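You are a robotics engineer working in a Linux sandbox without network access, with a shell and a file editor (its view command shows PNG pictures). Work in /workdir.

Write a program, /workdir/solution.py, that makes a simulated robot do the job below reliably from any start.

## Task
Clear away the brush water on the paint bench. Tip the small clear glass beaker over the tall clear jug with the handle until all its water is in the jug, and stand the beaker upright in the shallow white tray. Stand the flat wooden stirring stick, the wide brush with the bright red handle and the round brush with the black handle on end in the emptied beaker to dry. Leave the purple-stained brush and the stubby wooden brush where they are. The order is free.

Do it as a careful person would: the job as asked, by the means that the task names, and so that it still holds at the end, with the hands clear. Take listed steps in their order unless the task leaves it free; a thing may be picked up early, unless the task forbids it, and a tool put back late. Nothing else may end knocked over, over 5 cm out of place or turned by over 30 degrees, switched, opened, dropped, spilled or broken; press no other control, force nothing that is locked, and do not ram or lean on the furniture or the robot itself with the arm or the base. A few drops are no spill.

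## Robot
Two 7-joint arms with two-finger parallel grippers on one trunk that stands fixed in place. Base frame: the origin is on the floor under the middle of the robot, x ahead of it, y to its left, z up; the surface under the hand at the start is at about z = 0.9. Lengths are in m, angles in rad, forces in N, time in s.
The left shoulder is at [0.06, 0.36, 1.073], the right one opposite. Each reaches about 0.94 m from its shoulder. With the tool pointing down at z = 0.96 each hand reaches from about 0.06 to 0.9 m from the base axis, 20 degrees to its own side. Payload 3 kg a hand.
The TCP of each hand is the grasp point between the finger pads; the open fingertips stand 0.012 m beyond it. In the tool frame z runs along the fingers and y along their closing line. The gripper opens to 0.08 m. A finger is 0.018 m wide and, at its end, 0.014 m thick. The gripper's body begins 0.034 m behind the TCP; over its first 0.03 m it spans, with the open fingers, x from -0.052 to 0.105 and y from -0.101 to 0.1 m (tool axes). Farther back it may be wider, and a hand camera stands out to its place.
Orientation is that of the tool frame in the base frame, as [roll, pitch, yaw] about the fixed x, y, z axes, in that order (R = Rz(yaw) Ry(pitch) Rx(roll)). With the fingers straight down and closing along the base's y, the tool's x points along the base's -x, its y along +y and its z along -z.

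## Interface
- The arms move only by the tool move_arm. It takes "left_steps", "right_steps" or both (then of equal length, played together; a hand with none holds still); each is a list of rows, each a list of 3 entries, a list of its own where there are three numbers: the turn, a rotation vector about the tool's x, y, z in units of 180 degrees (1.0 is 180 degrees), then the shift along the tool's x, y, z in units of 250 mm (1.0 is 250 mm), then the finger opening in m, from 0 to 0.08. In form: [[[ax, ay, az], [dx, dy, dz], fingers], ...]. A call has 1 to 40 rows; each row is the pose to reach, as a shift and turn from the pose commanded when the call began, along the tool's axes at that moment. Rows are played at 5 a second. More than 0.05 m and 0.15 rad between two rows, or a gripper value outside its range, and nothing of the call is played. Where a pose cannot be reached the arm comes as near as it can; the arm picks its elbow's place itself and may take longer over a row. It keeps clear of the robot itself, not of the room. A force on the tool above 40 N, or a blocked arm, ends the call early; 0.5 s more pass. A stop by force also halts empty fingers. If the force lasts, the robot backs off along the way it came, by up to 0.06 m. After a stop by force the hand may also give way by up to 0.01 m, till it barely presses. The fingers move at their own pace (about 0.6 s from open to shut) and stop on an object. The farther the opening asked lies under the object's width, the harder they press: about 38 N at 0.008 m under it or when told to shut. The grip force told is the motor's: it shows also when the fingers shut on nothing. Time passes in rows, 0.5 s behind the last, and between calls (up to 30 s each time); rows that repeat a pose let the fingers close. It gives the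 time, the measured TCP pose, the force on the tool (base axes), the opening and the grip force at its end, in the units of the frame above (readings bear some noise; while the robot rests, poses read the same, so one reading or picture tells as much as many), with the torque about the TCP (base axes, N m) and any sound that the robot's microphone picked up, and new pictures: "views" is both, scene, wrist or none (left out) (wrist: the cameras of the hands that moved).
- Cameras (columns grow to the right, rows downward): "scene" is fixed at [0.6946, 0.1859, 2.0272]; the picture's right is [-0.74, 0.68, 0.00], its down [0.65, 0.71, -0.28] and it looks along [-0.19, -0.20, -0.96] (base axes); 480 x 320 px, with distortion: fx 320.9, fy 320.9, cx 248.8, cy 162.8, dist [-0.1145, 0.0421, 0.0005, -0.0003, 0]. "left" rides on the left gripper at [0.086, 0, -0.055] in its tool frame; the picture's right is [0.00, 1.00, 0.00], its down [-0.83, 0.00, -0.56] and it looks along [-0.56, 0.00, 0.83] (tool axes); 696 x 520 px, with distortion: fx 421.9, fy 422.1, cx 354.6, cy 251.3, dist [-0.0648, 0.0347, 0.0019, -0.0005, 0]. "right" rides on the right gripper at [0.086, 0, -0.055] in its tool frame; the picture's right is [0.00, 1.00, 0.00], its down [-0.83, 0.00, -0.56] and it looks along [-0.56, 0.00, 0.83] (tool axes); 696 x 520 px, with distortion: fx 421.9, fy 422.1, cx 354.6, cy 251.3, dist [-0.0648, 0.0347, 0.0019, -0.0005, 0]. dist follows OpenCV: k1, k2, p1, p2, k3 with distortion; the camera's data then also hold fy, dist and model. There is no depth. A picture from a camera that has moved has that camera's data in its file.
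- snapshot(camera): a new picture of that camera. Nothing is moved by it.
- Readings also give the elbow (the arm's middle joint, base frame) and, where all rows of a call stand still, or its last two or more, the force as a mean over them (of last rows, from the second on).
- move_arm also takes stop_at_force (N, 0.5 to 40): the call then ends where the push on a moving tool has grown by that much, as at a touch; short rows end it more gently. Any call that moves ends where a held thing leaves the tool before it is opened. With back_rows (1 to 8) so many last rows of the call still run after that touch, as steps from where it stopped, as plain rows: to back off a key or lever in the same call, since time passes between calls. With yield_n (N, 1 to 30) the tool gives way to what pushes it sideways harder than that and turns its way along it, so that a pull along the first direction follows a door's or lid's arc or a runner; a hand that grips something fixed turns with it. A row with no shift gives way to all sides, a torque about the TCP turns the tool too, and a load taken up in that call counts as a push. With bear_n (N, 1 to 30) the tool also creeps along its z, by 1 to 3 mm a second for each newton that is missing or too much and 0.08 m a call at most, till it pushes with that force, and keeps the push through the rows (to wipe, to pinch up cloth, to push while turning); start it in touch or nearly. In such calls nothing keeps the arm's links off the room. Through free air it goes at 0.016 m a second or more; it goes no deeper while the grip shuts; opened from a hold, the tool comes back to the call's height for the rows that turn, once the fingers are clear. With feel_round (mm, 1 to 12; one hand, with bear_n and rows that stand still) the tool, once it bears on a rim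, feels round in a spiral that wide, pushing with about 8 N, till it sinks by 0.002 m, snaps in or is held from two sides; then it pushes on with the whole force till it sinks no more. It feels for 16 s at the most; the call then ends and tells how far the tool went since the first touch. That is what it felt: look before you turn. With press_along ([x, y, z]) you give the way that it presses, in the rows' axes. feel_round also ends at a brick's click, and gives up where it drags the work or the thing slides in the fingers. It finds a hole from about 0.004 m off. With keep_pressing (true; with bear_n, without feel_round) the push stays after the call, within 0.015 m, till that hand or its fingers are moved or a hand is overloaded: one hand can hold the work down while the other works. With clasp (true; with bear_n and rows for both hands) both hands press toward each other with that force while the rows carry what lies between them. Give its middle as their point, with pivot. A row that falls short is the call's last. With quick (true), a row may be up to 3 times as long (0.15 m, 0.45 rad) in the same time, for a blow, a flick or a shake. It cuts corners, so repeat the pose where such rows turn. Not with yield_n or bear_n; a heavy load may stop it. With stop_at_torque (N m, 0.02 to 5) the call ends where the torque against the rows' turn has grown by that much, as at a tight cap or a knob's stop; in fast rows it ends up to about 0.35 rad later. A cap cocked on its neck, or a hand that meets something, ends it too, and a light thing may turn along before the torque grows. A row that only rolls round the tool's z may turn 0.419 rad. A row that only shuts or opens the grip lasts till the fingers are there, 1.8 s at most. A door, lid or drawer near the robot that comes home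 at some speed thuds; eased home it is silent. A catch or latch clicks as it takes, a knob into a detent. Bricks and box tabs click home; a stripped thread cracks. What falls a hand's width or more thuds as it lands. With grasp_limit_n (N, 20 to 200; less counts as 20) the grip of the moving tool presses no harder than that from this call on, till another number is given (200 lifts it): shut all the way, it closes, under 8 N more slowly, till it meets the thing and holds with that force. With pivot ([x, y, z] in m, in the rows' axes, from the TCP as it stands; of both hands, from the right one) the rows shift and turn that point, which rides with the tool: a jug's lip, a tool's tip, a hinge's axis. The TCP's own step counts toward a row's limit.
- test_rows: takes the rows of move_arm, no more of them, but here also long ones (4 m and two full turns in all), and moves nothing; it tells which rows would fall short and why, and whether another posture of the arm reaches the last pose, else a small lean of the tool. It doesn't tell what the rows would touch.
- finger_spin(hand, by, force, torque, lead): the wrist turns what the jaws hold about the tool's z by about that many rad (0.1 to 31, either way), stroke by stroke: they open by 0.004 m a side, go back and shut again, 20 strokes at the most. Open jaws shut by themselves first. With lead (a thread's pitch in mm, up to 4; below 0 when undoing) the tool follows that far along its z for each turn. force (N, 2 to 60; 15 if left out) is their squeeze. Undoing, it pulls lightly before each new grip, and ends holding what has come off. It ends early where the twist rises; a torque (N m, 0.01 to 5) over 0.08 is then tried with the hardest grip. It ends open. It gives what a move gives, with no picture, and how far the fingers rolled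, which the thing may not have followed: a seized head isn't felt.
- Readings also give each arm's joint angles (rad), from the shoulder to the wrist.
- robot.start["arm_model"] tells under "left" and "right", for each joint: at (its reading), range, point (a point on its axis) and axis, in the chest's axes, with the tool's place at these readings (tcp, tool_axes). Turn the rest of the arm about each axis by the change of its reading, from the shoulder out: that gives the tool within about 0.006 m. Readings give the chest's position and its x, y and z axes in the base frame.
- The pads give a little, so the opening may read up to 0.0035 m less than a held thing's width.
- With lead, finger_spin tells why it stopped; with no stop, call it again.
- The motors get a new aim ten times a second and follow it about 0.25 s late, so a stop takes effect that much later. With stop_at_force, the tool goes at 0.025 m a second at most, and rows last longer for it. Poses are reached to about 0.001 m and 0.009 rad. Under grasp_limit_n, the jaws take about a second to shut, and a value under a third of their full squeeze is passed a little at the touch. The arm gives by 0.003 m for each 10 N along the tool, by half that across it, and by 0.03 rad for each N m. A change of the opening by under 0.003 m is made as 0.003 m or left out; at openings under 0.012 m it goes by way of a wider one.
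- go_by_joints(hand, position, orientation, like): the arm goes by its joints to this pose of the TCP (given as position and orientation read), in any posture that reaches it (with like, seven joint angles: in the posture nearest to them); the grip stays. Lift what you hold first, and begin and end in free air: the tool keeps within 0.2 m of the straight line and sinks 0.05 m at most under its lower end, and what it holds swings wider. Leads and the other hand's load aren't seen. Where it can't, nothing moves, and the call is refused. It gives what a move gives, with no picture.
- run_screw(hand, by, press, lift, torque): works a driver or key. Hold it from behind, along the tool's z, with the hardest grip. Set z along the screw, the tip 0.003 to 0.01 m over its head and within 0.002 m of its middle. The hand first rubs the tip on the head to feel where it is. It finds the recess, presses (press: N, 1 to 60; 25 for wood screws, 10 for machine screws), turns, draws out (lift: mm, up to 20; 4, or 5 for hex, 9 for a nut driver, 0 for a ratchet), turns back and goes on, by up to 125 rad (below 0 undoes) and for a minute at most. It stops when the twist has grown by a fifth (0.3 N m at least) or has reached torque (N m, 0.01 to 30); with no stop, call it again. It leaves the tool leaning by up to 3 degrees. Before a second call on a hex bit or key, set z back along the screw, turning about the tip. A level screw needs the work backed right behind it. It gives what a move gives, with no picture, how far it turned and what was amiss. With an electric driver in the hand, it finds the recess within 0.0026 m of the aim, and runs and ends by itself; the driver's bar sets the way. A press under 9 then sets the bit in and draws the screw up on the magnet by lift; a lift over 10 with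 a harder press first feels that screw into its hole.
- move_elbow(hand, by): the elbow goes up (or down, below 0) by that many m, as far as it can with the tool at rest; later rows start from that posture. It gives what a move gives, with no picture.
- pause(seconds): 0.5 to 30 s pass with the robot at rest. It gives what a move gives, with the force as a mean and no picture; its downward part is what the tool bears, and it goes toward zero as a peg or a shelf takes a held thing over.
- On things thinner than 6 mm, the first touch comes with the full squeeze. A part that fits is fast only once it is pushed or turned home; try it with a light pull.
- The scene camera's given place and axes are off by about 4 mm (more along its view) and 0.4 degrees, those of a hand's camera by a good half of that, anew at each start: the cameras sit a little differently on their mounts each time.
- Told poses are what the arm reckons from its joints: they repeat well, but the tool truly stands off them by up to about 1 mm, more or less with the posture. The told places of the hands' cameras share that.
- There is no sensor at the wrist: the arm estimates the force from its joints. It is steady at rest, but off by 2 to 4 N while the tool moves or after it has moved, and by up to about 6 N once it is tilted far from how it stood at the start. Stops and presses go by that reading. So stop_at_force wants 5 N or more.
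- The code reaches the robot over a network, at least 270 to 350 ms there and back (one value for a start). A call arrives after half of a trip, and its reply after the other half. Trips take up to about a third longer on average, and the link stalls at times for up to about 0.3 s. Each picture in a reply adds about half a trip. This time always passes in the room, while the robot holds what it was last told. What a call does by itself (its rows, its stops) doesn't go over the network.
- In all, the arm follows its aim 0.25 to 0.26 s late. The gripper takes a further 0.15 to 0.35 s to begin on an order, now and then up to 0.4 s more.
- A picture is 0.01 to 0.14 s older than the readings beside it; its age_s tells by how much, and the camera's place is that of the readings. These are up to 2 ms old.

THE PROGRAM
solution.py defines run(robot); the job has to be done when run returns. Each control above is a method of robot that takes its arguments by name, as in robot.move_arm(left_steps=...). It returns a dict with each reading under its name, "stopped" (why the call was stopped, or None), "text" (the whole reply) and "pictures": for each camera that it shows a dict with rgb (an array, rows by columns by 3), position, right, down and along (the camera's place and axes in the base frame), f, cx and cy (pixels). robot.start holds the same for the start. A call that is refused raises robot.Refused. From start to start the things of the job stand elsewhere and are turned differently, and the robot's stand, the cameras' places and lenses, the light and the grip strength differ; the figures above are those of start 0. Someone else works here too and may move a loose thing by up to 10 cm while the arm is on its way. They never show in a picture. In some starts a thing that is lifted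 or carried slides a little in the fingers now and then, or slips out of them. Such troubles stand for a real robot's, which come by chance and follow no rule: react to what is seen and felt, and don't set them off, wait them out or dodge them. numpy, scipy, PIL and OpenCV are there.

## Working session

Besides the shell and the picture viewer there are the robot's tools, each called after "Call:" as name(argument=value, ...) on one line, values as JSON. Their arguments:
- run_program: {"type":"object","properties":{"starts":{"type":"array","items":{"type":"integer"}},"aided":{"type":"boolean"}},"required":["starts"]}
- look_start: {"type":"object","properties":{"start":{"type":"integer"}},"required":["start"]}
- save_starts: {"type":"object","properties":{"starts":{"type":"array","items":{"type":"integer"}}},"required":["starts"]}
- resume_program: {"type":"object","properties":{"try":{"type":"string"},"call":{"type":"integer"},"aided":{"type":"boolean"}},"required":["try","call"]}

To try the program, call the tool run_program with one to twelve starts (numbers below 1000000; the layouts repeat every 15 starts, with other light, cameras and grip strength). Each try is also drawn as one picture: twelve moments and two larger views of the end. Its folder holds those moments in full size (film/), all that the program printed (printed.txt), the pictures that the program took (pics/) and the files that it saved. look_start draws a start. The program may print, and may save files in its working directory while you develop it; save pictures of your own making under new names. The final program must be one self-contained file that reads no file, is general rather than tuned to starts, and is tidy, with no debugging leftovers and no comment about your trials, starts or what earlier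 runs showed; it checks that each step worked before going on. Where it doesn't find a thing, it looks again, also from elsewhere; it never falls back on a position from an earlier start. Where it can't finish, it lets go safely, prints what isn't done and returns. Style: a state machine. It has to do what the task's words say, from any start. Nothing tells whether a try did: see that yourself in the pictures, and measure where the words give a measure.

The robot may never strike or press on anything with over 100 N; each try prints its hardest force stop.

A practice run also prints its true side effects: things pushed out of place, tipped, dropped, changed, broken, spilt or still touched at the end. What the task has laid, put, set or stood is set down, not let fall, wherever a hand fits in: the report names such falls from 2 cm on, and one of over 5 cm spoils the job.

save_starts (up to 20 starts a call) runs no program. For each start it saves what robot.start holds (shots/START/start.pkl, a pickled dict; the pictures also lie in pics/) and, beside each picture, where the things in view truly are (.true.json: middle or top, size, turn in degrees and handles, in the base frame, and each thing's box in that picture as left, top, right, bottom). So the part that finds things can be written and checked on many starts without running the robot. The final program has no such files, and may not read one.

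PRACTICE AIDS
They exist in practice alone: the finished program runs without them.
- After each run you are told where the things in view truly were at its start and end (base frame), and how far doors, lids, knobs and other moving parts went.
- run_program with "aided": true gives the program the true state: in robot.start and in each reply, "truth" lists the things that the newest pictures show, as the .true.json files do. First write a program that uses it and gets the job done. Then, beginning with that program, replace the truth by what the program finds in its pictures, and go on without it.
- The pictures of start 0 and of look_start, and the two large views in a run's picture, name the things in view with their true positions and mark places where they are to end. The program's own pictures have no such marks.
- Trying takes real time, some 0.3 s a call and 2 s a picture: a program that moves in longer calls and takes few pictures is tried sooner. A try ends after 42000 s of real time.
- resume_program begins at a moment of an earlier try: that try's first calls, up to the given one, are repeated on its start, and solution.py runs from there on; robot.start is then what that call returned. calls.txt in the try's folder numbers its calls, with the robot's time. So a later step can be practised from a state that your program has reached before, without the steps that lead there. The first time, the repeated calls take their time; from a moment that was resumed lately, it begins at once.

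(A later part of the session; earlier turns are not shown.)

```bash
cd /workdir/dev; cat p5_plan.py
```

```text
# ---------------------------------------------------------------- planning

# grip is the tool's pose in the frame of the thing. route is a row of poses of the thing, so the
# tool follows route @ grip; at route[ready] the hand waits while the cameras take a last look.
Move = namedtuple("Move", "cost hand grip route ready postures")
Hold = namedtuple("Hold", "hand name grip")

FLARE = np.arctan((BEAKER.rim - BEAKER.foot) / BEAKER.height)
CARRY_HEIGHT = TABLE + JUG.height + 0.025
POUR_TILTS = np.radians([0, 12, 24, 35, 47, 59, 71, 83, 95, 106, 116])
HEADINGS = np.radians(np.arange(0, 360, 15))
SHELF = (0.93, 1.22)                    # nothing goes beyond this x above this z
AMPLE = 0.04                            # clearances are not told beyond this


def pinches():
    """Grips on the beaker's wall, with the tool tilted along the wall toward the beaker's x."""
    forward = np.array([1.0, 0.0, 0.0])
    for tilt, side in itertools.product(np.radians((24, 35)), (1, -1)):
        out = np.array([0.0, side, 0.0])
        down = -np.cos(FLARE) * UP - np.sin(FLARE) * out
        depth = 0.034 * np.cos(tilt) - 0.024 * np.sin(tilt) - 0.005
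        place = out * (BEAKER.rim - 0.002) + UP * BEAKER.height + down * depth + forward * 0.002
        yield 2 * tilt, pose(axes_from(down * np.cos(tilt) + forward * np.sin(tilt), -forward), place)


def rod_grip(rod, mark, tilt, camera):
    """A grip across a lying rod, the tool tilted toward its lower end and the camera toward +x or -x."""
    lowest = 0.012 * np.cos(tilt) + 0.009 * abs(np.sin(tilt))
    return pose(axes_from((-np.sin(tilt), 0, -np.cos(tilt)), (camera, 0, 0)),
                (mark + 0.004 * np.sin(tilt), 0, lowest + 0.001 - rod.thickness / 2))


def standing_grips(rod):
    """Grips, with their costs, that leave enough of the rod below the hand."""
    flat = rod.handle == rod.length
    styles = ((0, 1, 0.0), (22, -1, 2.5)) if flat else ((25, -1, 0.0), (35, -1, 0.6), (8, 1, 0.8))
    for (i, mark), (tilt, camera, cost) in itertools.product(enumerate(rod.grips), styles):
        yield cost + 0.6 * i, rod_grip(rod, mark, np.radians(tilt), camera)


def lattice(boxes, spacing):
    return np.concatenate([np.column_stack(combinations(*(
        np.linspace(a, b, int((b - a) / spacing) + 2) for a, b in zip(low, high)))) for low, high in boxes])


def ball_gaps(solid, obstacles):
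    """For each ball of the solid, the gap to the nearest of the obstacles."""
    distance, nearest = cKDTree(obstacles[:, :3]).query(solid[..., :3], distance_upper_bound=0.3)
    return np.minimum(distance - np.append(obstacles[:, 3], 0)[nearest] - solid[..., 3], 0.1)


def hand_gaps(tools, opening, obstacles):
    """For each tool pose, the gap between the hand and the nearest of the obstacles."""
    boxes = np.array([box for box in hand_boxes(opening) if box[1][1] > 0])
    low, high = boxes[:, 0].min(0) - AMPLE, boxes[:, 1].max(0) + AMPLE
    gaps = np.full(len(tools), AMPLE)
    for start in range(0, len(tools), 400):
        local = apply(np.linalg.inv(tools[start:start + 400]), obstacles[:, :3])
        which, ball = np.nonzero(((local > low) & (local < high)).all(-1))
        points = local[which, ball, None]
        points[..., 1] = abs(points[..., 1])
        outside = np.maximum(np.maximum(boxes[:, 0] - points, points - boxes[:, 1]), 0)
        np.minimum.at(gaps, start + which, np.linalg.norm(outside, axis=-1).min(-1) - obstacles[ball, 3])
    return gaps


def squeeze(gaps, wanted):
    return (np.maximum(wanted - gaps, 0) / wanted) ** 2


def cheapest(moves, purpose):
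    if not moves:
        raise Trouble(f"there is no clear way to {purpose}")
    return min(moves, key=lambda move: move.cost)


class Planner:
    """Tries out many ways of doing a step on the models of bench and arms, and picks the easiest."""

    def __init__(self, rig, bench):
        self.rig, self.bench = rig, bench
        self.failed = []    # tool poses at which moves have gone wrong

    def room(self, hand, postures, opening, obstacles, load=None):
        """For each posture, the arm's clearance and its depth in the clutter."""
        arm = self.rig.arms[hand]
        tools, rounded = arm.tools(postures), arm.links(postures)[:, 3:]
        if load is not None:
            rounded = np.concatenate([rounded, carried(tools, load)], 1)
        skin = carried(tools, balls(lattice(hand_boxes(opening), 0.03), 0.002))
        whole = np.concatenate([rounded, skin], 1)
        shelf = np.maximum(SHELF[0] - whole[..., 0], SHELF[1] - whole[..., 2]) - whole[..., 3]
        clearance = np.min([hand_gaps(tools, opening, obstacles), ball_gaps(rounded, obstacles).min(1),
                            shelf.min(1)], 0)
        return clearance, self.bench.depth_in_clutter(whole).max(1)

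    def moves(self, hand, grips, routes, costs, ready, without, count=1, start=None, load=None):
        """The best few of these routes that the arm can follow, from any posture or from the one given."""
        arm, paths = self.rig.arms[hand], routes @ np.reshape(grips, (-1, 1, 4, 4))
        grips, costs = np.broadcast_to(grips, (len(routes), 4, 4)), costs + np.zeros(len(routes))
        wrists = paths[..., :3, 3] - 0.207 * paths[..., :3, 2]
        tried = np.flatnonzero((np.linalg.norm(wrists - SHOULDERS[hand], axis=-1).max(1) < 0.81) & (costs < np.inf))
        if not len(tried):
            return []
        postures, followed = arm.follow(arm.solve(paths[tried, 0]) if start is None else start, paths[tried])
        costs = costs[tried] + arm.strain(postures).max(1)
        costs += 0.15 * abs(postures[:, ready] - self.rig.posture(hand)).max(1)
        for tool in self.failed:
            distance, angle = gap(paths[tried, ready:], tool)
            costs += 3 * ((distance < 0.012) & (angle < 0.3)).any(1)
        obstacles, found = self.bench.obstacles(*without), []
        order = np.flatnonzero(followed)[np.argsort(costs[followed])]
        for batch in np.array_split(order, len(order) // 40 + 1):
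            if not len(batch) or (len(found) >= count and costs[batch[0]] > found[count - 1].cost):
                break
            room = self.room(hand, postures[batch].reshape(-1, 7), AJAR, obstacles, load)
            clearance, depth = room[0].reshape(len(batch), -1).min(1), room[1].reshape(len(batch), -1).max(1)
            total = costs[batch] + 6 * squeeze(clearance, 0.02) + 150 * depth
            found += [Move(cost, hand, grips[tried[i]], routes[tried[i]], ready, postures[i])
                      for i, cost, clear in zip(batch, total, clearance > 0.001) if clear]
            found.sort(key=lambda move: move.cost)
        return found[:count]

    def picks(self, hand, name, grip, poses, rises, cost, count):
        """Ways to come at a thing from a stand-off, take it with this grip and lift it."""
        back = -0.1 * (poses @ grip)[:, :3, 2]
        near = UP * rises[0] if name == "beaker" else back * rises[0] / 0.1
        routes = np.stack([shifted(poses, by) for by in (back, near, 0, UP * rises[1])], 1)
        return self.moves(hand, grip, routes, cost, 0, (name,), count)

    def carry(self, hand, grip, beaker, posture, routes, costs, ready):
        """The best of these routes for the held beaker, with an upright way to it put in front."""
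        def above(places):
            outward = (places - SHOULDERS[hand]) * (1, 1, 0)
            pull = np.clip(np.linalg.norm(outward, axis=-1, keepdims=True) - 0.76, 0, 0.1)
            return (places - unit(outward) * pull) * (1, 1, 0) + UP * CARRY_HEIGHT

        routes, costs = np.concatenate([routes, routes]), np.tile(costs + np.zeros(len(routes)), 2)
        first = azimuth(beaker[:3, 0])
        sweep = wrap(azimuth(routes[:, 0, :3, 0]) - first)
        sweep[len(sweep) // 2:] -= 2 * np.pi * np.sign(sweep[len(sweep) // 2:])
        shares = np.linspace(0, 1, 11)
        leave, arrive = above(beaker[:3, 3]), above(routes[:, :1, :3, 3])
        lead = upright(leave + (arrive - leave) * shares[:, None], first + sweep[:, None] * shares)
        routes = np.concatenate([np.broadcast_to(beaker, (len(routes), 1, 4, 4)), lead, routes], 1)
        costs = np.where(abs(sweep) < 4.5, costs + 0.2 * abs(sweep), np.inf)
        load = carried(np.linalg.inv(grip), SOLIDS["beaker"][::3])
        return self.moves(hand, grip, routes, costs, ready + 1 + len(shares), ("beaker",), 1, posture, load)

    def pours(self, hand, grip, beaker, posture):
        """Tipping the beaker toward its x, its lip over the jug's mouth and its wall just clear of the rim."""
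        upstream, slope = 0.013, POUR_TILTS + FLARE
        hanging = np.minimum(BEAKER.height * np.cos(slope), (JUG.rim + 0.004 - upstream) / np.tan(slope))
        rise = JUG.height + np.maximum(hanging, 0) + np.interp(POUR_TILTS, (1.5, 2.0), (0.018, 0.026))
        lips = np.outer(rise, UP) - (upstream, 0, 0)
        tilts = turn(np.outer(POUR_TILTS, (0, 1, 0)))
        tipping = pose(tilts, lips - tilts @ (BEAKER.rim, 0, BEAKER.height))
        routes = upright(self.bench.places["jug"][:3, 3], HEADINGS)[:, None] @ tipping
        inward = heading(HEADINGS) @ unit(SHOULDERS[OTHER[hand]] - SHOULDERS[hand])
        return self.carry(hand, grip, beaker, posture, routes, 2 * np.maximum(inward, 0), 0)

    def set_downs(self, hand, grip, beaker, posture, places, costs):
        spot, angle = combinations(np.arange(len(places)), HEADINGS)
        poses = upright(places[spot], angle)
        routes = np.stack([shifted(poses, UP * rise) for rise in (0.1, 0.045, 0.0)], 1)
        return self.carry(hand, grip, beaker, posture, routes, costs[spot], 1)

    def tray_spots(self):
        """Places in the tray and their costs: near its middle, and within easy reach of both arms."""
        offsets = np.column_stack(combinations((0, -0.03, 0.03), (0, -0.012, 0.012), (TRAY_FLOOR,)))
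        places = apply(self.bench.places["tray"], offsets)
        farthest = np.max([level_distance(places, shoulder) for shoulder in SHOULDERS.values()], 0)
        costs = 20 * np.hypot(offsets[:, 0], 2 * offsets[:, 1]) + 40 * np.maximum(farthest - 0.8, 0)
        best = np.argsort(costs)[:4]
        return places[best], costs[best]

    def free_spots(self, name, solid, angles):
        """Poses on the bare bench, within reach of both arms and away from other things, and their costs."""
        x, y, angle = combinations(np.arange(0.48, 0.8, 0.02), np.arange(-0.4, 0.4, 0.02), angles)
        poses = upright(np.column_stack([x, y, np.full(len(x), TABLE)]), angle)
        points = carried(poses, solid)
        room = (self.bench.elbow_room(name)[self.bench.grid.index(points)] - points[..., 3]).min(1)
        obstacles = self.bench.obstacles(name)
        tall = np.concatenate([obstacles[obstacles[:, 2] > TABLE + 0.03] * (1, 1, 0, 1), [(9, 9, 0, 0)]])
        apart = cKDTree(tall[:, :2]).query(points[..., :2])[0].min(1)
        farthest = np.max([level_distance(points[..., :3], at).max(1) for at in SHOULDERS.values()], 0)
        costs = 4 * squeeze(room, 0.04) + 4 * squeeze(apart, 0.13) + 30 * np.maximum(farthest - 0.74, 0)
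        best = [i for i in np.argsort(costs) if room[i] > 0.004][:6 * len(angles)]
        if not best:
            raise Trouble("there is no free place on the bench")
        return poses[best], costs[best]

    def take_beaker(self, to_pour):
        """The best pinch, judged also by the pouring and the setting down that it leads to."""
        poses, found = upright(self.bench.places["beaker"][:3, 3], HEADINGS), []
        for hand, (cost, grip) in itertools.product(HANDS, pinches()):
            for pick in self.picks(hand, "beaker", grip, poses, (0.04, 0.05), cost, 2):
                total, state = pick.cost, (pick.route[-1], pick.postures[-1])
                if to_pour:
                    pours = self.pours(hand, grip, *state)
                    if not pours:
                        continue
                    total += pours[0].cost
                    state = pours[0].route[pours[0].ready], pours[0].postures[pours[0].ready]
                endings = self.set_downs(hand, grip, *state, *self.tray_spots()) if "tray" in self.bench.places else []
                found.append(pick._replace(cost=total + (endings[0].cost if endings else 15)))
        return cheapest(found, "take the beaker")

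    def _beaker_state(self, hold):
        return hold.hand, hold.grip, self.rig.tool(hold.hand) @ np.linalg.inv(hold.grip), self.rig.posture(hold.hand)

    def pour(self, hold):
        return cheapest(self.pours(*self._beaker_state(hold)), "pour")

    def place_beaker(self, hold):
        return cheapest(self.set_downs(*self._beaker_state(hold), *self.tray_spots()), "the tray")

    def put_down(self, hold):
        """Leaving the held thing on a free part of the bench."""
        if hold.name == "beaker":
            poses, costs = self.free_spots("beaker", SOLIDS["beaker"][::3], (0.0,))
            return cheapest(self.set_downs(*self._beaker_state(hold), poses[:, :3, 3], costs), "put the beaker down")
        poses, costs = self.free_spots(hold.name, SOLIDS[hold.name][::3], HEADINGS[::2])
        rest = RODS[hold.name].thickness / 2
        routes = np.stack([shifted(poses, UP * (rest + rise)) for rise in (0.12, 0.05, 0.0)], 1)
        return cheapest(self.moves(hold.hand, hold.grip, routes, costs, 1, (hold.name,)), "put it down")

    def entries(self, name):
        """Routes of a rod from above the beaker to its floor, past the rods already there, and their costs."""
        foot, solid = self.bench.places["beaker"][:3, 3], SOLIDS[name]
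        angle, righted, lean, back, aside = combinations(
            HEADINGS, (0, 1), np.radians((14, 20, 26)), (0.02, 0.011, 0.002), (0, -0.009, 0.009, -0.017, 0.017))
        heights = np.linspace(BEAKER.height + 0.018, 0, 5)
        leans = lean[:, None] * (1 - righted[:, None] * heights / heights[0])
        ahead = (1 - righted[:, None]) * heights * np.tan(leans) - back[:, None]
        tips = (foot + heading(angle)[:, None] * ahead[..., None] + (heading(angle + np.pi / 2) * aside[:, None])[:, None]
                + np.outer(heights + BEAKER_FLOOR, UP))
        routes = rod_poses(np.dstack([tips, angle[:, None] + 0 * leans, np.pi / 2 - leans]))
        points = carried(routes, solid[::2])
        share = (points[..., 2] - foot[2]) / BEAKER.height
        wall = BEAKER.foot + (BEAKER.rim - BEAKER.foot) * share - BEAKER_WALL - level_distance(points[..., :3], foot)
        wall = np.hypot(np.maximum(wall, 0), np.maximum(share - 1, 0) * BEAKER.height) - points[..., 3]
        others = self.bench.obstacles(*(self.bench.places.keys() - set(self.bench.standing())), name)
        costs = (5 * squeeze(wall.min((1, 2)), 0.007) + 5 * squeeze(ball_gaps(points, others).min((1, 2)), 0.009)
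                 + 3 * (lean.max() - lean) + 0.2 * righted)
        costs[wall.min((1, 2)) < 0.002] = np.inf
        for other in RODS.keys() & self.bench.places.keys() - {name, *self.bench.standing()}:
            shoulder = min(SHOULDERS.values(), key=lambda at: level_distance(at, self.bench.places[other][:3, 3]))
            costs += 1 - np.cos(angle - azimuth(foot - shoulder))
        groups = np.arange(len(costs)).reshape(2 * len(HEADINGS), -1)
        best = np.take_along_axis(groups, np.argsort(costs[groups])[:, :2], 1).ravel()
        return routes[best], costs[best]

    def insertions(self, hand, name, grip, entries):
        """The entries with the hand above the leaning rod or a little to its side, led in from behind."""
        entry, roll = combinations(np.arange(len(entries[0])), (0.0, -0.3, 0.3, -0.6, 0.6))
        routes = entries[0][entry] @ pose(turn(np.outer(roll, (1, 0, 0))), np.zeros(3))[:, None]
        back = -(routes @ grip)[..., :3, 2]
        lead, leave = shifted(routes[:, 0], 0.07 * back[:, 0] + 0.025 * UP), shifted(routes[:, -1], 0.06 * back[:, -1])
        routes = np.concatenate([lead[:, None], routes, leave[:, None]], 1)
        return self.moves(hand, grip, routes, entries[1][entry] + 2 * roll ** 2, 1, (name,))

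    def stand_rod(self, hold):
        return cheapest(self.insertions(hold.hand, hold.name, hold.grip, self.entries(hold.name)), "the beaker")

    def take_rod(self, name):
        """The best way to take a rod, and whether that hand can go on to stand it in the beaker."""
        rod, lying = RODS[name], self.bench.places[name]
        reversed_ = lying @ upright((rod.length, 0, 0), np.pi)
        poses = np.array([lying, reversed_] if rod.handle == rod.length else [lying])
        entries, found = self.entries(name), []
        picks = [pick for hand, (cost, grip) in itertools.product(HANDS, standing_grips(rod))
                 for pick in self.picks(hand, name, grip, poses, (0.03, 0.06), cost, 1)]
        for pick in sorted(picks, key=lambda move: move.cost):
            if not found or pick.cost + entries[1].min() < min(move.cost for move in found):
                found += [pick._replace(cost=pick.cost + ending.cost)
                          for ending in self.insertions(pick.hand, name, pick.grip, entries)]
        shifts = [pick for hand, mark, camera in itertools.product(HANDS, np.linspace(0.2, 0.8, 5) * rod.length, (1, -1))
                  for pick in self.picks(hand, name, rod_grip(rod, mark, 0.0, camera), lying[None], (0.03, 0.06),
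                                         12 + 20 * abs(mark - 0.55 * rod.length), 1)]
        best = cheapest(found + shifts, f"take the {rod.name}")
        return best, any(best is move for move in found)

    def route(self, hand, goal, hold):
        """Postures by way of which the arm swings to the goal clear of the bench, and all that it passes."""
        arm, start = self.rig.arms[hand], self.rig.posture(hand)
        raised, lifts = np.array([start, goal]), []
        for rise in (0.08, 0.12):
            targets = shifted(arm.tools(raised), UP * rise)
            for _ in range(8):
                raised = np.clip(arm.nudge(raised, targets), arm.low, arm.high)
            lifts.append(raised)
        lifts = np.array(lifts)
        load = carried(np.linalg.inv(hold.grip), SOLIDS[hold.name][::2]) if hold and hold.hand == hand else None
        obstacles, options = self.bench.obstacles(hold and hold.name), []
        for middle, up, down in itertools.product(([], [self.parking(hand)]), range(3), range(3)):
            stops = np.array([start, *lifts[:up, 0], *middle, *lifts[:down, 1][::-1], goal])
            spans = abs(np.diff(stops, axis=0)).max(1)
            passed = np.concatenate([np.linspace(a, b, int(span / 0.07) + 2) for a, b, span in zip(stops, stops[1:], spans)])
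            length = spans.sum() + 0.3 * len(stops)
            if options and length > min(option[0] for option in options):
                continue
            clearance, depth = self.room(hand, passed, self.rig.width(hand), obstacles, load)
            lowest = carried(arm.tools(passed), HAND_BALLS if load is None else np.concatenate([HAND_BALLS, load]))
            clearance = np.minimum(clearance, (lowest[..., 2] - lowest[..., 3]).min(1) - TABLE)
            risks = 10 * squeeze(clearance, AMPLE) + 300 * depth
            if clearance.min() > min(0.008, clearance[[0, -1]].min() - 0.003):
                options.append((length + np.maximum(risks - risks[[0, -1]].max() / 2, 0).sum(), stops[1:], passed))
        if not options:
            raise Trouble(f"the {hand} arm has no clear way")
        return min(options, key=lambda option: option[0])[1:]

    def parking(self, hand):
        """A posture high up and out to the arm's own side."""
        return np.array([-0.75, -0.1, 0.0, 1.75, 0.0, 1.4, -0.8])

    def arm_gaps(self, hand, postures, other_postures):
        """For each posture, the gap to the other arm in any of its postures."""
        mine = self.rig.arms[hand].solid(postures)
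        theirs = self.rig.arms[OTHER[hand]].solid(np.reshape(other_postures, (-1, 7))).reshape(-1, 4)
        return np.min([ball_gaps(mine, theirs[theirs[:, 3] == radius]).min(-1) for radius in set(theirs[:, 3])], 0)

    def viewpoints(self, hand, targets, busy, across=None):
        """Postures, best first, from which the hand's camera sees the targets.

        busy holds the postures that the other arm will pass, first the one that it has when
        the picture is taken. across is a direction to look along, either way, if possible.
        """
        arm = self.rig.arms[hand]
        bearing, rise, roll, distance = combinations(
            np.radians(np.arange(0, 360, 20)), np.radians((32, 46, 62)), np.radians(np.arange(0, 360, 60)),
            (0.3, 0.4, 0.52))
        back = heading(bearing) * np.cos(rise)[:, None] + UP * np.sin(rise)[:, None]
        eyes = targets.mean(0) + back * distance[:, None]
        tools = pose(axes_from(-back, UP) @ turn(np.outer(roll, UP)), eyes) @ np.linalg.inv(EYE)
        postures = arm.solve(tools)
        apart = self.arm_gaps(hand, postures, busy)
        clearance, depth = self.room(hand, postures, WIDE_OPEN, self.bench.obstacles())
        sights = balls(np.linspace(targets + 0 * eyes[:, None], eyes[:, None] + 0 * targets, 12, axis=-2)[:, :, 1:], 0)
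        hidden = ball_gaps(sights, self.rig.arms[OTHER[hand]].solid(busy[0])).min(-1) < 0.005
        change = abs(postures - self.rig.posture(hand)).max(1)
        costs = (0.6 * arm.strain(postures) + 2 * squeeze(apart, 0.1) + 12 * hidden.mean(1) + 300 * depth
                 + 6 * distance + abs(rise - 0.8) + 0.2 * change + 0.8 * (change > 0.15))
        if across is not None:
            costs += 3 * (1 - abs(heading(bearing) @ across))
        usable = np.flatnonzero(arm.reaches(postures, tools) & (apart > 0.04) & (clearance > 0.03))
        return postures[usable[np.argsort(costs[usable])]]
```

```bash
cd /workdir/dev; cat p6_job.py
```

```text
# ---------------------------------------------------------------- the job

class State(Enum):
    SURVEY = auto()
    CHOOSE = auto()
    TAKE_BEAKER = auto()
    POUR = auto()
    PLACE_BEAKER = auto()
    TAKE_ROD = auto()
    STAND_ROD = auto()
    PUT_DOWN = auto()
    RECOVER = auto()
    INSPECT = auto()
    FINISH = auto()
    DONE = auto()


THINGS = ("jug", "tray", "beaker", *RODS)
# The least scores for a thing to count as seen, and as surely still where it was.
ENOUGH = {"jug": 0.3, "tray": 0.6, "beaker": 0.35, "stick": 0.36, "wide": 0.4, "round": 0.45}
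SURE = {"jug": 0.5, "tray": 0.9, "beaker": 0.6, "stick": 0.55, "wide": 0.6, "round": 0.65}
STANDING, HELD = 0.3, 0.25
# Hand, x, y, z and backward tilt of the tool for pictures that cover the bench.
SURVEY_STOPS = (("left", 0.5, 0.42, 1.28, 0.09), ("left", 0.62, 0.32, 1.24, 0.2), ("right", 0.48, -0.08, 1.28, 0.09),
                ("right", 0.65, -0.22, 1.24, 0.14), ("right", 0.66, -0.45, 1.24, 0.14), ("right", 0.5, -0.52, 1.28, 0.09),
                ("left", 0.62, 0.1, 1.24, 0.09), ("left", 0.48, -0.03, 1.28, 0.09), ("left", 0.48, 0.2, 1.28, 0.09),
                ("right", 0.48, -0.3, 1.28, 0.09))
MAX_TRIES, MAX_SURVEYS, MAX_TROUBLES = 6, 8, 24


class Job:
    """The state machine. Each state is the method of its name and returns the next state."""

    def __init__(self, robot):
        self.rig, self.bench = Rig(robot), Bench()
        self.planner = Planner(self.rig, self.bench)
        self.hold = None        # what a hand has gripped
        self.aim = None         # the thing that is being worked on
        self.way_out = None     # hand and tool poses that lead out of a tight place
        self.emptied = False
        self.missed = Counter()
        self.tries = Counter()

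    def run(self):
        state = State.SURVEY
        while state is not State.DONE:
            self.tries[state] += 1
            try:
                state = getattr(self, state.name.lower())()
            except Trouble as trouble:
                print(f"{state.name}: {trouble}")
                state = State.DONE if state is State.FINISH else State.RECOVER
            if self.tries[State.RECOVER] > MAX_TROUBLES and state is not State.DONE:
                state = State.FINISH
        print("Not done: " + "; ".join(self.undone()) if self.undone() else "The job is done.")

    def undone(self):
        steps = [(self.emptied, "the beaker is not emptied into the jug"),
                 (self.bench.beaker_in_tray(), "the beaker does not stand in the tray")]
        steps += [(name in self.bench.standing(), f"the {rod.name} does not stand in the beaker")
                  for name, rod in RODS.items()]
        return [text for done, text in steps if not done]

    # ------------------------------------------------------------ states

    def survey(self):
        """Looks over the whole bench, each time from somewhat different places."""
        shift = 0.05 * heading(2.4 * self.tries[State.SURVEY]) * (self.tries[State.SURVEY] > 1)
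        views = []
        for hand, x, y, z, tilt in SURVEY_STOPS:
            if self.hold is None or self.hold.hand != hand:
                tool = pose(turn((0, tilt, 0)) @ axes_from(-UP, (-1, 0, 0)), shift + (x, y, z))
                self.travel(hand, self.rig.arms[hand].solve(tool[None])[0])
                views.append(self.rig.look(hand))
        for name in THINGS:
            if self.hold is None or self.hold.name != name:
                self.missed[name] = 0 if self.note(name, self.seek(name, views, AREA)) else self.missed[name] + 1
        self.bench.carve(views)
        return State.CHOOSE

    def choose(self):
        """Picks the next step from what is done and what is known."""
        places, standing = self.bench.places, self.bench.standing()
        lost = [name for name in THINGS if name not in places and self.missed[name] < 3
                and not (self.hold and self.hold.name == name)]
        if lost and self.tries[State.SURVEY] < MAX_SURVEYS:
            return State.SURVEY
        if self.hold:
            return self.carry_on()
        if not (self.emptied and self.bench.beaker_in_tray()):
            self.aim = "beaker"
            needed = {"beaker", "tray" if self.emptied else "jug"}
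            possible = needed <= places.keys() and not standing and self.tries["beaker"] < MAX_TRIES
            return State.TAKE_BEAKER if possible else State.FINISH
        waiting = [name for name in RODS if name in places and name not in standing and self.tries[name] < MAX_TRIES]
        if waiting:
            self.aim = min(waiting, key=lambda name: self.tries[name] // 3)
            return State.TAKE_ROD
        return State.INSPECT if self.tries[State.INSPECT] < 3 else State.FINISH

    def carry_on(self):
        """What is to be done with the thing in the hand."""
        if self.hold.name != "beaker":
            state, anchor = State.STAND_ROD, "beaker"
        else:
            state, anchor = (State.PLACE_BEAKER, "tray") if self.emptied else (State.POUR, "jug")
        self.tries[state, self.hold.name] += 1
        hopeful = anchor in self.bench.places and self.tries[state, self.hold.name] % 4 != 0
        return state if hopeful else State.PUT_DOWN

    def take_beaker(self):
        self.tries["beaker"] += 1
        self.take("beaker", lambda: self.planner.take_beaker(not self.emptied), (0.001, 0.009))
        return self.carry_on()

    def pour(self):
        hand = self.hold.hand
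        move, tools = self.line_up(lambda: self.planner.pour(self.hold), "jug")
        self.way_out = hand, tools[:1]
        self.rig.glide(hand, tools[1:4], 0.02, 0.07)
        self.unmoved("jug", [self.rig.look(OTHER[hand])])
        self.way_out = hand, tools[3::-1]
        self.rig.glide(hand, tools[4:], 0.01, 0.035)
        self.rig.robot.pause(seconds=2.5)
        views = [self.rig.look(side) for side in HANDS]
        self.check_hold(views)
        drained = (self.rig.tool(hand) @ np.linalg.inv(self.hold.grip))[2, 2] < np.cos(np.radians(100))
        self.rig.glide(hand, tools[::-1], 0.02, 0.08)
        self.way_out = None
        if not drained:
            raise Trouble("the beaker has turned in the fingers and was not tipped far enough")
        self.emptied = True
        return self.carry_on()

    def place_beaker(self):
        hand = self.hold.hand
        self.set_down(*self.line_up(lambda: self.planner.place_beaker(self.hold), "tray"))
        self.confirm("beaker", [self.rig.look(OTHER[hand])])
        return State.CHOOSE

    def take_rod(self):
        self.tries[self.aim] += 1
        direct = []

        def plan():
            move, direct[:] = (lambda m, d: (m, [d]))(*self.planner.take_rod(self.aim))
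            return move

        self.take(self.aim, plan, (0.004, 0.021))
        return self.carry_on() if direct[0] else State.PUT_DOWN

    def stand_rod(self):
        hand, name, _ = self.hold
        move, tools = self.line_up(lambda: self.planner.stand_rod(self.hold), "beaker")
        *descent, floor, leave = tools
        self.way_out = hand, [descent[0]]
        self.lower(hand, descent[1:], floor, unit(descent[-1][:3, 3] - floor[:3, 3]))
        self.let_go([leave, shifted(leave, 0.04 * UP + 0.3 * (leave - floor)[:3, 3])])
        views = [self.rig.look(side) for side in HANDS]
        self.confirm("beaker", views)
        if not self.note(name, self.seek_standing(name, views)):
            raise Trouble(f"the {RODS[name].name} is not seen in the beaker")
        return State.CHOOSE

    def put_down(self):
        """Leaves the held thing on the bench, to be taken anew."""
        move = self.planner.put_down(self.hold)
        self.go_to(move)
        self.set_down(move, move.route[move.ready:] @ move.grip)
        return State.CHOOSE

    def recover(self):
        """Gets the hand out of where it is, and finds out whether it still holds its thing."""
        if self.hold and self.rig.width(self.hold.hand) < 0.001:
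            self.bench.places.pop(self.hold.name, None)
            self.hold = None
        if self.way_out:
            (hand, tools), self.way_out = self.way_out, None
            if self.hold is None:
                self.rig.fingers(hand, AJAR)
            self.rig.glide(hand, tools, 0.015, 0.07)
        return State.CHOOSE

    def inspect(self):
        """Looks at the result with both cameras."""
        targets = self.bench.places["beaker"][:3, 3] + np.outer((0.03, 0.13), UP)
        views = []
        for hand in HANDS:
            self.watch(hand, targets, [self.rig.posture(OTHER[hand])])
            views.append(self.rig.look(hand))
        before = self.undone()
        self.confirm("tray", views)
        self.confirm("beaker", views)
        return State.FINISH if self.undone() == before else State.CHOOSE

    def finish(self):
        """Puts down what is still held and draws both arms back."""
        if self.hold:
            self.put_down()
        for hand in HANDS:
            self.travel(hand, self.planner.parking(hand))
        return State.DONE

    # ------------------------------------------------------------ seeing

    def note(self, name, found):
        """Keeps the place of a thing that was found and forgets that of one that was not."""
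        if found:
            self.bench.places[name] = found.pose
        else:
            self.bench.places.pop(name, None)
        return bool(found)

    def seek_standing(self, name, views):
        if "beaker" in self.bench.places and self.emptied:
            found = find_standing_rod(views, RODS[name], self.bench.places["beaker"][:3, 3])
            if found.score > STANDING:
                return found
        return None

    def seek(self, name, views, area):
        """The thing, if it is seen in this area."""
        places = self.bench.places
        if name == "jug":
            found = find_vessel(views, JUG, area)
            found = found._replace(pose=upright(found.pose[:3, 3], jug_handle(views, found.pose[:3, 3])))
        elif name == "tray":
            found = find_tray(views, area)
        elif name == "beaker":
            found = find_vessel(views, BEAKER, area, not_near=places["jug"][:3, 3] if "jug" in places else None)
            if "tray" in places:
                placed = find_vessel(views, BEAKER, area_round(places["tray"][:3, 3], 0.1), TABLE + TRAY_FLOOR, True)
                if self.bench.in_tray(placed.pose[:3, 3]) and placed.score > min(found.score, SURE[name]):
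                    found = placed
        else:
            found = find_rod(views, RODS[name], area)
            standing = self.seek_standing(name, views)
            if standing and (found.score < SURE[name] or standing.score > found.score):
                return standing
        return found if found.score > ENOUGH[name] else None

    def refit(self, name, views):
        """The thing, fitted to the pictures from where it was last seen."""
        last = self.bench.places[name]
        if name == "tray":
            return fit_tray(views, np.array([*last[:2, 3], azimuth(last[:3, 0])]))
        if name in RODS:
            return fit_rod(views, RODS[name], last)
        by_disc = name == "beaker" and bool(self.bench.in_tray(last[:3, 3]))
        found = fit_vessel(views, JUG if name == "jug" else BEAKER, last[:3, 3], by_disc)
        return found._replace(pose=pose(last[:3, :3], found.pose[:3, 3]))

    def confirm(self, name, views):
        """Brings a thing's place up to date from close pictures; with the beaker, also what stands in it."""
        found = self.refit(name, views)
        if found.score < SURE[name]:
            moved = self.seek(name, views, area_round(found.pose[:3, 3], 0.2))
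            if moved and moved.score > found.score + 0.05:
                found = moved
            elif found.score < ENOUGH[name]:
                found = None
        if not self.note(name, found):
            raise Trouble(f"the {name} is not where it was")
        if name == "beaker":
            for rod in self.bench.standing():
                self.note(rod, self.seek_standing(rod, views))

    def unmoved(self, name, views):
        before = self.bench.places[name]
        self.confirm(name, views)
        if gap(before, self.bench.places[name])[0] > 0.012:
            raise Trouble(f"the {name} has been moved")

    def check_hold(self, views):
        """Makes sure that the thing is still in the hand, and finds how it sits there now."""
        hand, name, grip = self.hold
        if self.rig.width(hand) < 0.001:
            raise Trouble(f"the {name} has slipped out")
        found = fit_held(views, name, self.rig.tool(hand), grip)
        if found.score > HELD:
            self.hold = Hold(hand, name, np.linalg.inv(found.pose) @ self.rig.tool(hand))

    # ------------------------------------------------------------ moving

    def make_way(self, hand, postures):
        """Parks the other arm if it stands in the way of these postures."""
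        other = OTHER[hand]
        if self.planner.arm_gaps(hand, postures, self.rig.posture(other)).min() < 0.025:
            if self.hold and self.hold.hand == other:
                raise Trouble(f"the {other} arm is in the way")
            stops, passed = self.planner.route(other, self.planner.parking(other), self.hold)
            if self.planner.arm_gaps(other, passed, self.rig.posture(hand)).min() < 0:
                raise Trouble("the arms are in each other's way")
            self.rig.swing(other, stops)

    def travel(self, hand, goal):
        if abs(goal - self.rig.posture(hand)).max() > 0.02:
            stops, passed = self.planner.route(hand, goal, self.hold)
            self.make_way(hand, passed)
            self.rig.swing(hand, stops)

    def watch(self, hand, targets, busy, across=None):
        """Takes a free hand to where its camera sees the targets, out of the other arm's way."""
        for goal in self.planner.viewpoints(hand, targets, busy, across)[:12]:
            if abs(goal - self.rig.posture(hand)).max() < 0.15:
                return
            stops, passed = self.planner.route(hand, goal, self.hold)
            if self.planner.arm_gaps(hand, passed, self.rig.posture(OTHER[hand])).min() > 0.025:
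                self.rig.swing(hand, stops)
                return
        raise Trouble(f"the {hand} camera has nowhere to look from")

    def go_to(self, move):
        """Takes the hand to where it waits for the last look; a held beaker stays upright on the way."""
        level = self.hold and self.hold.name == "beaker"
        if not level:
            self.travel(move.hand, move.postures[0])
        self.make_way(move.hand, move.postures)
        if move.ready:
            self.rig.glide(move.hand, move.route[1:move.ready + 1] @ move.grip, 0.02 if level else 0.015, 0.08)

    def line_up(self, plan, anchor):
        """Goes to the start of a move and looks; plans anew until things are as planned.

        Returns the move and the tool poses of the rest of it, corrected by what was seen.
        """
        for _ in range(4):
            move, before = plan(), self.bench.places[anchor]
            if self.hold is None:
                self.rig.fingers(move.hand, AJAR)
            self.go_to(move)
            if self.hold:
                targets = np.array([before[:3, 3] + 0.02 * UP, before[:3, 3] + 0.08 * UP,
                                    move.route[move.ready, :3, 3] + 0.03 * UP])
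                across = self.rig.tool(move.hand)[:3, 1] if self.hold.name in RODS else None
                self.watch(OTHER[move.hand], targets, move.postures[move.ready:], across)
            views = [self.rig.look(move.hand)]
            if self.hold:
                views.append(self.rig.look(OTHER[move.hand]))
                self.check_hold(views)
            self.confirm(anchor, views[-1:])
            route = move.route[move.ready:]
            tools = self.bench.places[anchor] @ np.linalg.inv(before) @ route @ (self.hold or move).grip
            distance, angle = gap(tools, route @ move.grip)
            if distance.max() < 0.018 and angle.max() < 0.15:
                return move, tools
        raise Trouble(f"the {anchor} does not stay in place")

    def take(self, name, plan, widths):
        """Grips a thing and lifts it; widths is the range that the fingers must end in."""
        move, (_, near, grasp, lifted) = self.line_up(plan, name)
        hand = move.hand
        self.way_out = hand, [near, shifted(near, 0.05 * UP)]
        self.rig.glide(hand, [near], 0.015)
        self.unmoved(name, [self.rig.look(hand)])
        self.planner.failed.append(grasp)
        if self.rig.feel(hand, [grasp], 0.004) and gap(self.rig.tool(hand), grasp)[0] > 0.004:
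            raise Trouble(f"the hand met something on its way to the {name}")
        if not widths[0] < self.rig.fingers(hand, 0.0) < widths[1]:
            raise Trouble(f"the fingers did not close on the {name}")
        self.planner.failed.pop()
        self.hold = Hold(hand, name, move.grip)
        del self.bench.places[name]
        self.way_out = hand, [lifted]
        self.rig.glide(hand, [shifted(grasp, 0.01 * UP), lifted], 0.008)
        self.way_out = None
        if self.rig.width(hand) < widths[0]:
            raise Trouble(f"the {name} has slipped out")

    def lower(self, hand, approach, goal, back):
        """Feels the held thing down, against this direction, until it rests at about the goal."""
        touched = self.rig.feel(hand, [*approach, shifted(goal, 0.012 * back)], 0.005)
        if not touched:
            self.rig.feel(hand, [goal, shifted(goal, -0.008 * back)], 0.002, 5)
        if (self.rig.tool(hand) - goal)[2, 3] > 0.016:
            self.planner.failed.append(goal)
            raise Trouble("the held thing met something on its way down")

    def set_down(self, move, tools):
        hand, name, grip = self.hold
        self.way_out = hand, tools[:1]
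        self.lower(hand, tools[:1], tools[-1], UP)
        resting = tools[-1] @ np.linalg.inv(grip)
        self.bench.places[name] = resting if name in RODS else upright(resting[:3, 3])
        self.let_go([shifted(tools[-1], 0.05 * UP), shifted(tools[-1], 0.05 * UP - 0.04 * tools[-1][:3, 2])])

    def let_go(self, way_out):
        hand, self.hold = self.hold.hand, None
        self.way_out = hand, way_out
        self.rig.fingers(hand, AJAR)
        self.rig.glide(hand, way_out, 0.012)
        self.way_out = None


def run(robot):
    Job(robot).run()
```

```bash
cd /workdir; ls runs; ls runs/008 runs/008/pics | head -80; cat runs/008/log.txt; cat runs/008/printed.txt; cat dev/data.py; cat dev/sheet.py
```

```text
002_start0
003_start0
004_start0
005_start15
006_start16
006_start17
006_start18
006_start19
006_start20
006_start21
006_start22
006_start23
006_start24
006_start25
006_start26
006_start27
007_start28
007_start29
008_start0
import glob,json,pickle,cv2,numpy as np,os
def loadpic(f):
    c=json.load(open(f[:-4]+'.json')); c['rgb']=np.ascontiguousarray(cv2.imread(f)[...,::-1]); c['name']=os.path.basename(f)[:-4]; c['cam']=c['name'].split('_')[1]; return c
def tru(T):
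    d={}
    for L in T:
        for t in L: d[t['name']]=t
    j=d['water jug']; a=np.radians(j['yaw'])
    o={'beaker':np.array(d['glue size beaker']['centre'][:2]),'jug':np.array(j['centre'][:2])-0.022*np.array([np.cos(a),np.sin(a)]),'handle':a,
       'tray':(np.array(d['white paint tray']['top'][:2]),np.radians(d['white paint tray']['yaw']))}
    for k,n in(('stick','stirring stick'),('wide','wide wash brush'),('round','big round brush')): o[k]=(np.array(d[n]['centre'][:2]),np.radians(d[n]['yaw']))
    return o
def survey(s):
    d=glob.glob(f'/workdir/runs/00[567]_start{s}')[0]
    return [loadpic(f) for f in sorted(glob.glob(d+'/pics/*.png')) if 'scene' not in f],tru(pickle.load(open(d+'/truth.pkl','rb')))
def start(s):
    d=f'/workdir/shots/{s}/pics/'
    return [loadpic(d+f'000_{c}.png') for c in('left','right')],tru([json.load(open(d+f'000_{c}.true.json'))['things'] for c in('scene','left','right')])
def module(*parts):
    import types
    src=''.join(open(f).read() for p in parts for f in sorted(glob.glob(f'/workdir/dev/p{p}_*.py')))
    open('/workdir/dev/_m.py','w').write(src); import importlib,_m; return importlib.reload(_m)
def toolof(M,c):
    A=np.array([c[k] for k in('right','down','along')]).T
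    Ct=np.array([[0,1,0],[-0.8266,0,-0.5627],[-0.5627,0,0.8266]]).T
    R=A@Ct.T; return M.pose(R,np.array(c['position'])-R@[0.086,0,-0.055])
def views(M,P):
    W={};V=[]
    for c in P:
        v=M.View(c,[M.apply(toolof(M,c),M.box_corners(np.array(l)-.003,np.array(h)+.003)) for l,h in M.finger_boxes(c.get('opening',0.08))],W.get(c['cam'])); W.setdefault(c['cam'],v.wood); v.rgb=c['rgb']; v.name=c['name']; V.append(v)
    return V
import sys,pickle,cv2,numpy as np
def sheet(ims,cols,w,name='a.png'):
    h=int(w*520/696); ims=[cv2.resize(i,(w,h),interpolation=cv2.INTER_AREA) for i in ims]
    while len(ims)%cols: ims.append(np.zeros_like(ims[0]))
    cv2.imwrite('/workdir/work/'+name,np.vstack([np.hstack(ims[i:i+cols]) for i in range(0,len(ims),cols)]))
if __name__=='__main__':
    import glob,os
    d=glob.glob('/workdir/runs/'+sys.argv[1]+'*')[0]; cols=int(sys.argv[2]); w=int(sys.argv[3])
    fs=sorted(glob.glob(d+'/pics/*.png'))
    if len(sys.argv)>4:
        sel=eval('list(range(%d))'%len(fs)+sys.argv[4]) if sys.argv[4][0]=='[' and ':' in sys.argv[4] else eval(sys.argv[4])
        fs=[fs[i] for i in sel]
    ims=[]
    for f in fs:
        i=cv2.resize(cv2.imread(f),(696,520)); cv2.putText(i,os.path.basename(f)[:-4],(5,30),0,1,(0,255,255),2); ims.append(i)
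    sheet(ims,cols,w)ls: cannot access 'runs/008': No such file or directory
ls: cannot access 'runs/008/pics': No such file or directory
cat: runs/008/log.txt: No such file or directory
cat: runs/008/printed.txt: No such file or directory
```

```bash
cd /workdir; cat runs/008/calls.txt | cut -c1-140 | tail -75; cat dev/fake.py
```

```text
# kinematic stand-in: perception replaced by truth, to exercise the planner
from data import *; import time,sys,pickle,types
from scipy.spatial.transform import Rotation
M=module(0,1,2,3,4,5,6); np.set_printoptions(precision=2,suppress=True,linewidth=200)
class Refused(Exception): pass
class Robot:
    Refused=Refused
    def __init__(s,st):
        s.start=st; s.A={h:M.Arm(st,h) for h in M.HANDS}; s.q={h:np.array(st[h+'_joint angles']) for h in M.HANDS}; s.w=dict.fromkeys(M.HANDS,.08); s.t=0; s.n=0
    def rd(s,stop=None):
        o={'stopped':stop}; s.n+=1; s.t+=.8
        for h in M.HANDS:
            T=s.A[h].tools(s.q[h]); o[h+'_position']=T[:3,3]; o[h+'_orientation']=Rotation.from_matrix(T[:3,:3]).as_euler('xyz'); o[h+'_joint angles']=s.q[h]; o[h+'_gripper_width']=max(s.w[h],.006)
        return o
    def move_arm(s,stop_at_force=None,**k):
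        (key,rows),=k.items(); h=key[:-6]; A=s.A[h]; T0=A.tools(s.q[h]); assert len(rows)<=40; last=T0
        for t,d,w in rows:
            T=T0@M.pose(M.turn(np.array(t)*np.pi),np.array(d)*.25); g=M.gap(last,T); assert g[0]<.05 and g[1]<.15,g; last=T
            for _ in range(3): s.q[h]=np.clip(A.nudge(s.q[h],T),A.low-.08,A.high+.08)
            s.w[h]=w; s.t+=.2
        return s.rd()
    def go_by_joints(s,hand,position,orientation,like): s.q[hand]=np.array(like); s.t+=2; return s.rd()
    def pause(s,seconds): return s.rd()
def world(s,rng=None):
    P,T=survey(s+15); V=views(M,P)
    W={'beaker':M.upright(np.r_[T['beaker'],.9]),'jug':M.upright(np.r_[T['jug'],.9],T['handle']),'tray':M.upright(np.r_[T['tray'][0],.9],T['tray'][1])}
    for k,r in M.RODS.items(): W[k]=M.upright(np.r_[T[k][0],.9+r.thickness/2]-M.heading(T[k][1])*r.length/2,T[k][1])
    return W,V
def desc(name,m):
    T=m.route[m.ready]@m.grip; g=m.grip
    return f'{name}:{m.hand[0]} c{m.cost:.1f} az{np.degrees(M.azimuth(m.route[m.ready+1,:3,0])):.0f}'
def play(s,jig=None,verbose=False):
    W,V=world(s); R=Robot(pickle.load(open(f'/workdir/shots/{s}/start.pkl','rb'))); J=M.Job(R); log=[]
    J.bench.places.update(W); J.bench.carve(V); J.bench.carve=lambda v:None
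    if jig: jig(W,J)
    J.rig.look=lambda h:None; J.check_hold=lambda v:None; J.confirm=lambda n,v:None
    J.seek=lambda n,v,a:M.Found(J.bench.places.get(n,W[n]),1)
    def standing(n,v):
        p=J.last; foot=J.bench.places['beaker'][:3,3]; u=M.heading(M.azimuth(p[:3,0])); side=np.cross(M.UP,u); tip=p[:3,3]-foot; a=tip@side
        tip=side*a-u*np.sqrt(max(.027**2-a*a,0))+M.UP*.006; top=side*a*.7+u*np.sqrt(.031**2-a*a*.49)+M.UP*.09; d=M.unit(top-tip)
        return M.Found(M.rod_poses(np.r_[foot+tip,M.azimuth(d),np.arcsin(d[2])]),1)
    J.seek_standing=standing
    for f in ('take_beaker','pour','place_beaker','put_down','stand_rod','take_rod'):
        def w(*a,f=f,o=getattr(J.planner,f)):
            t=time.time(); r=o(*a); m=r[0] if f=='take_rod' else r
            if f=='stand_rod': J.last=m.route[-2]
            log.append(desc(f if f!='take_rod' else a[0],m)+('' if f!='take_rod' or r[1] else ' RELAY')+f' {time.time()-t:.0f}s'); return r
        setattr(J.planner,f,w)
    t=time.time(); J.run(); print(s,' | '.join(log),f'|| cpu {time.time()-t:.0f} robot {R.t:.0f} calls {R.n}',flush=True)
if __name__=='__main__':
    for s in eval(sys.argv[1]): play(s)cat: runs/008/calls.txt: No such file or directory
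```

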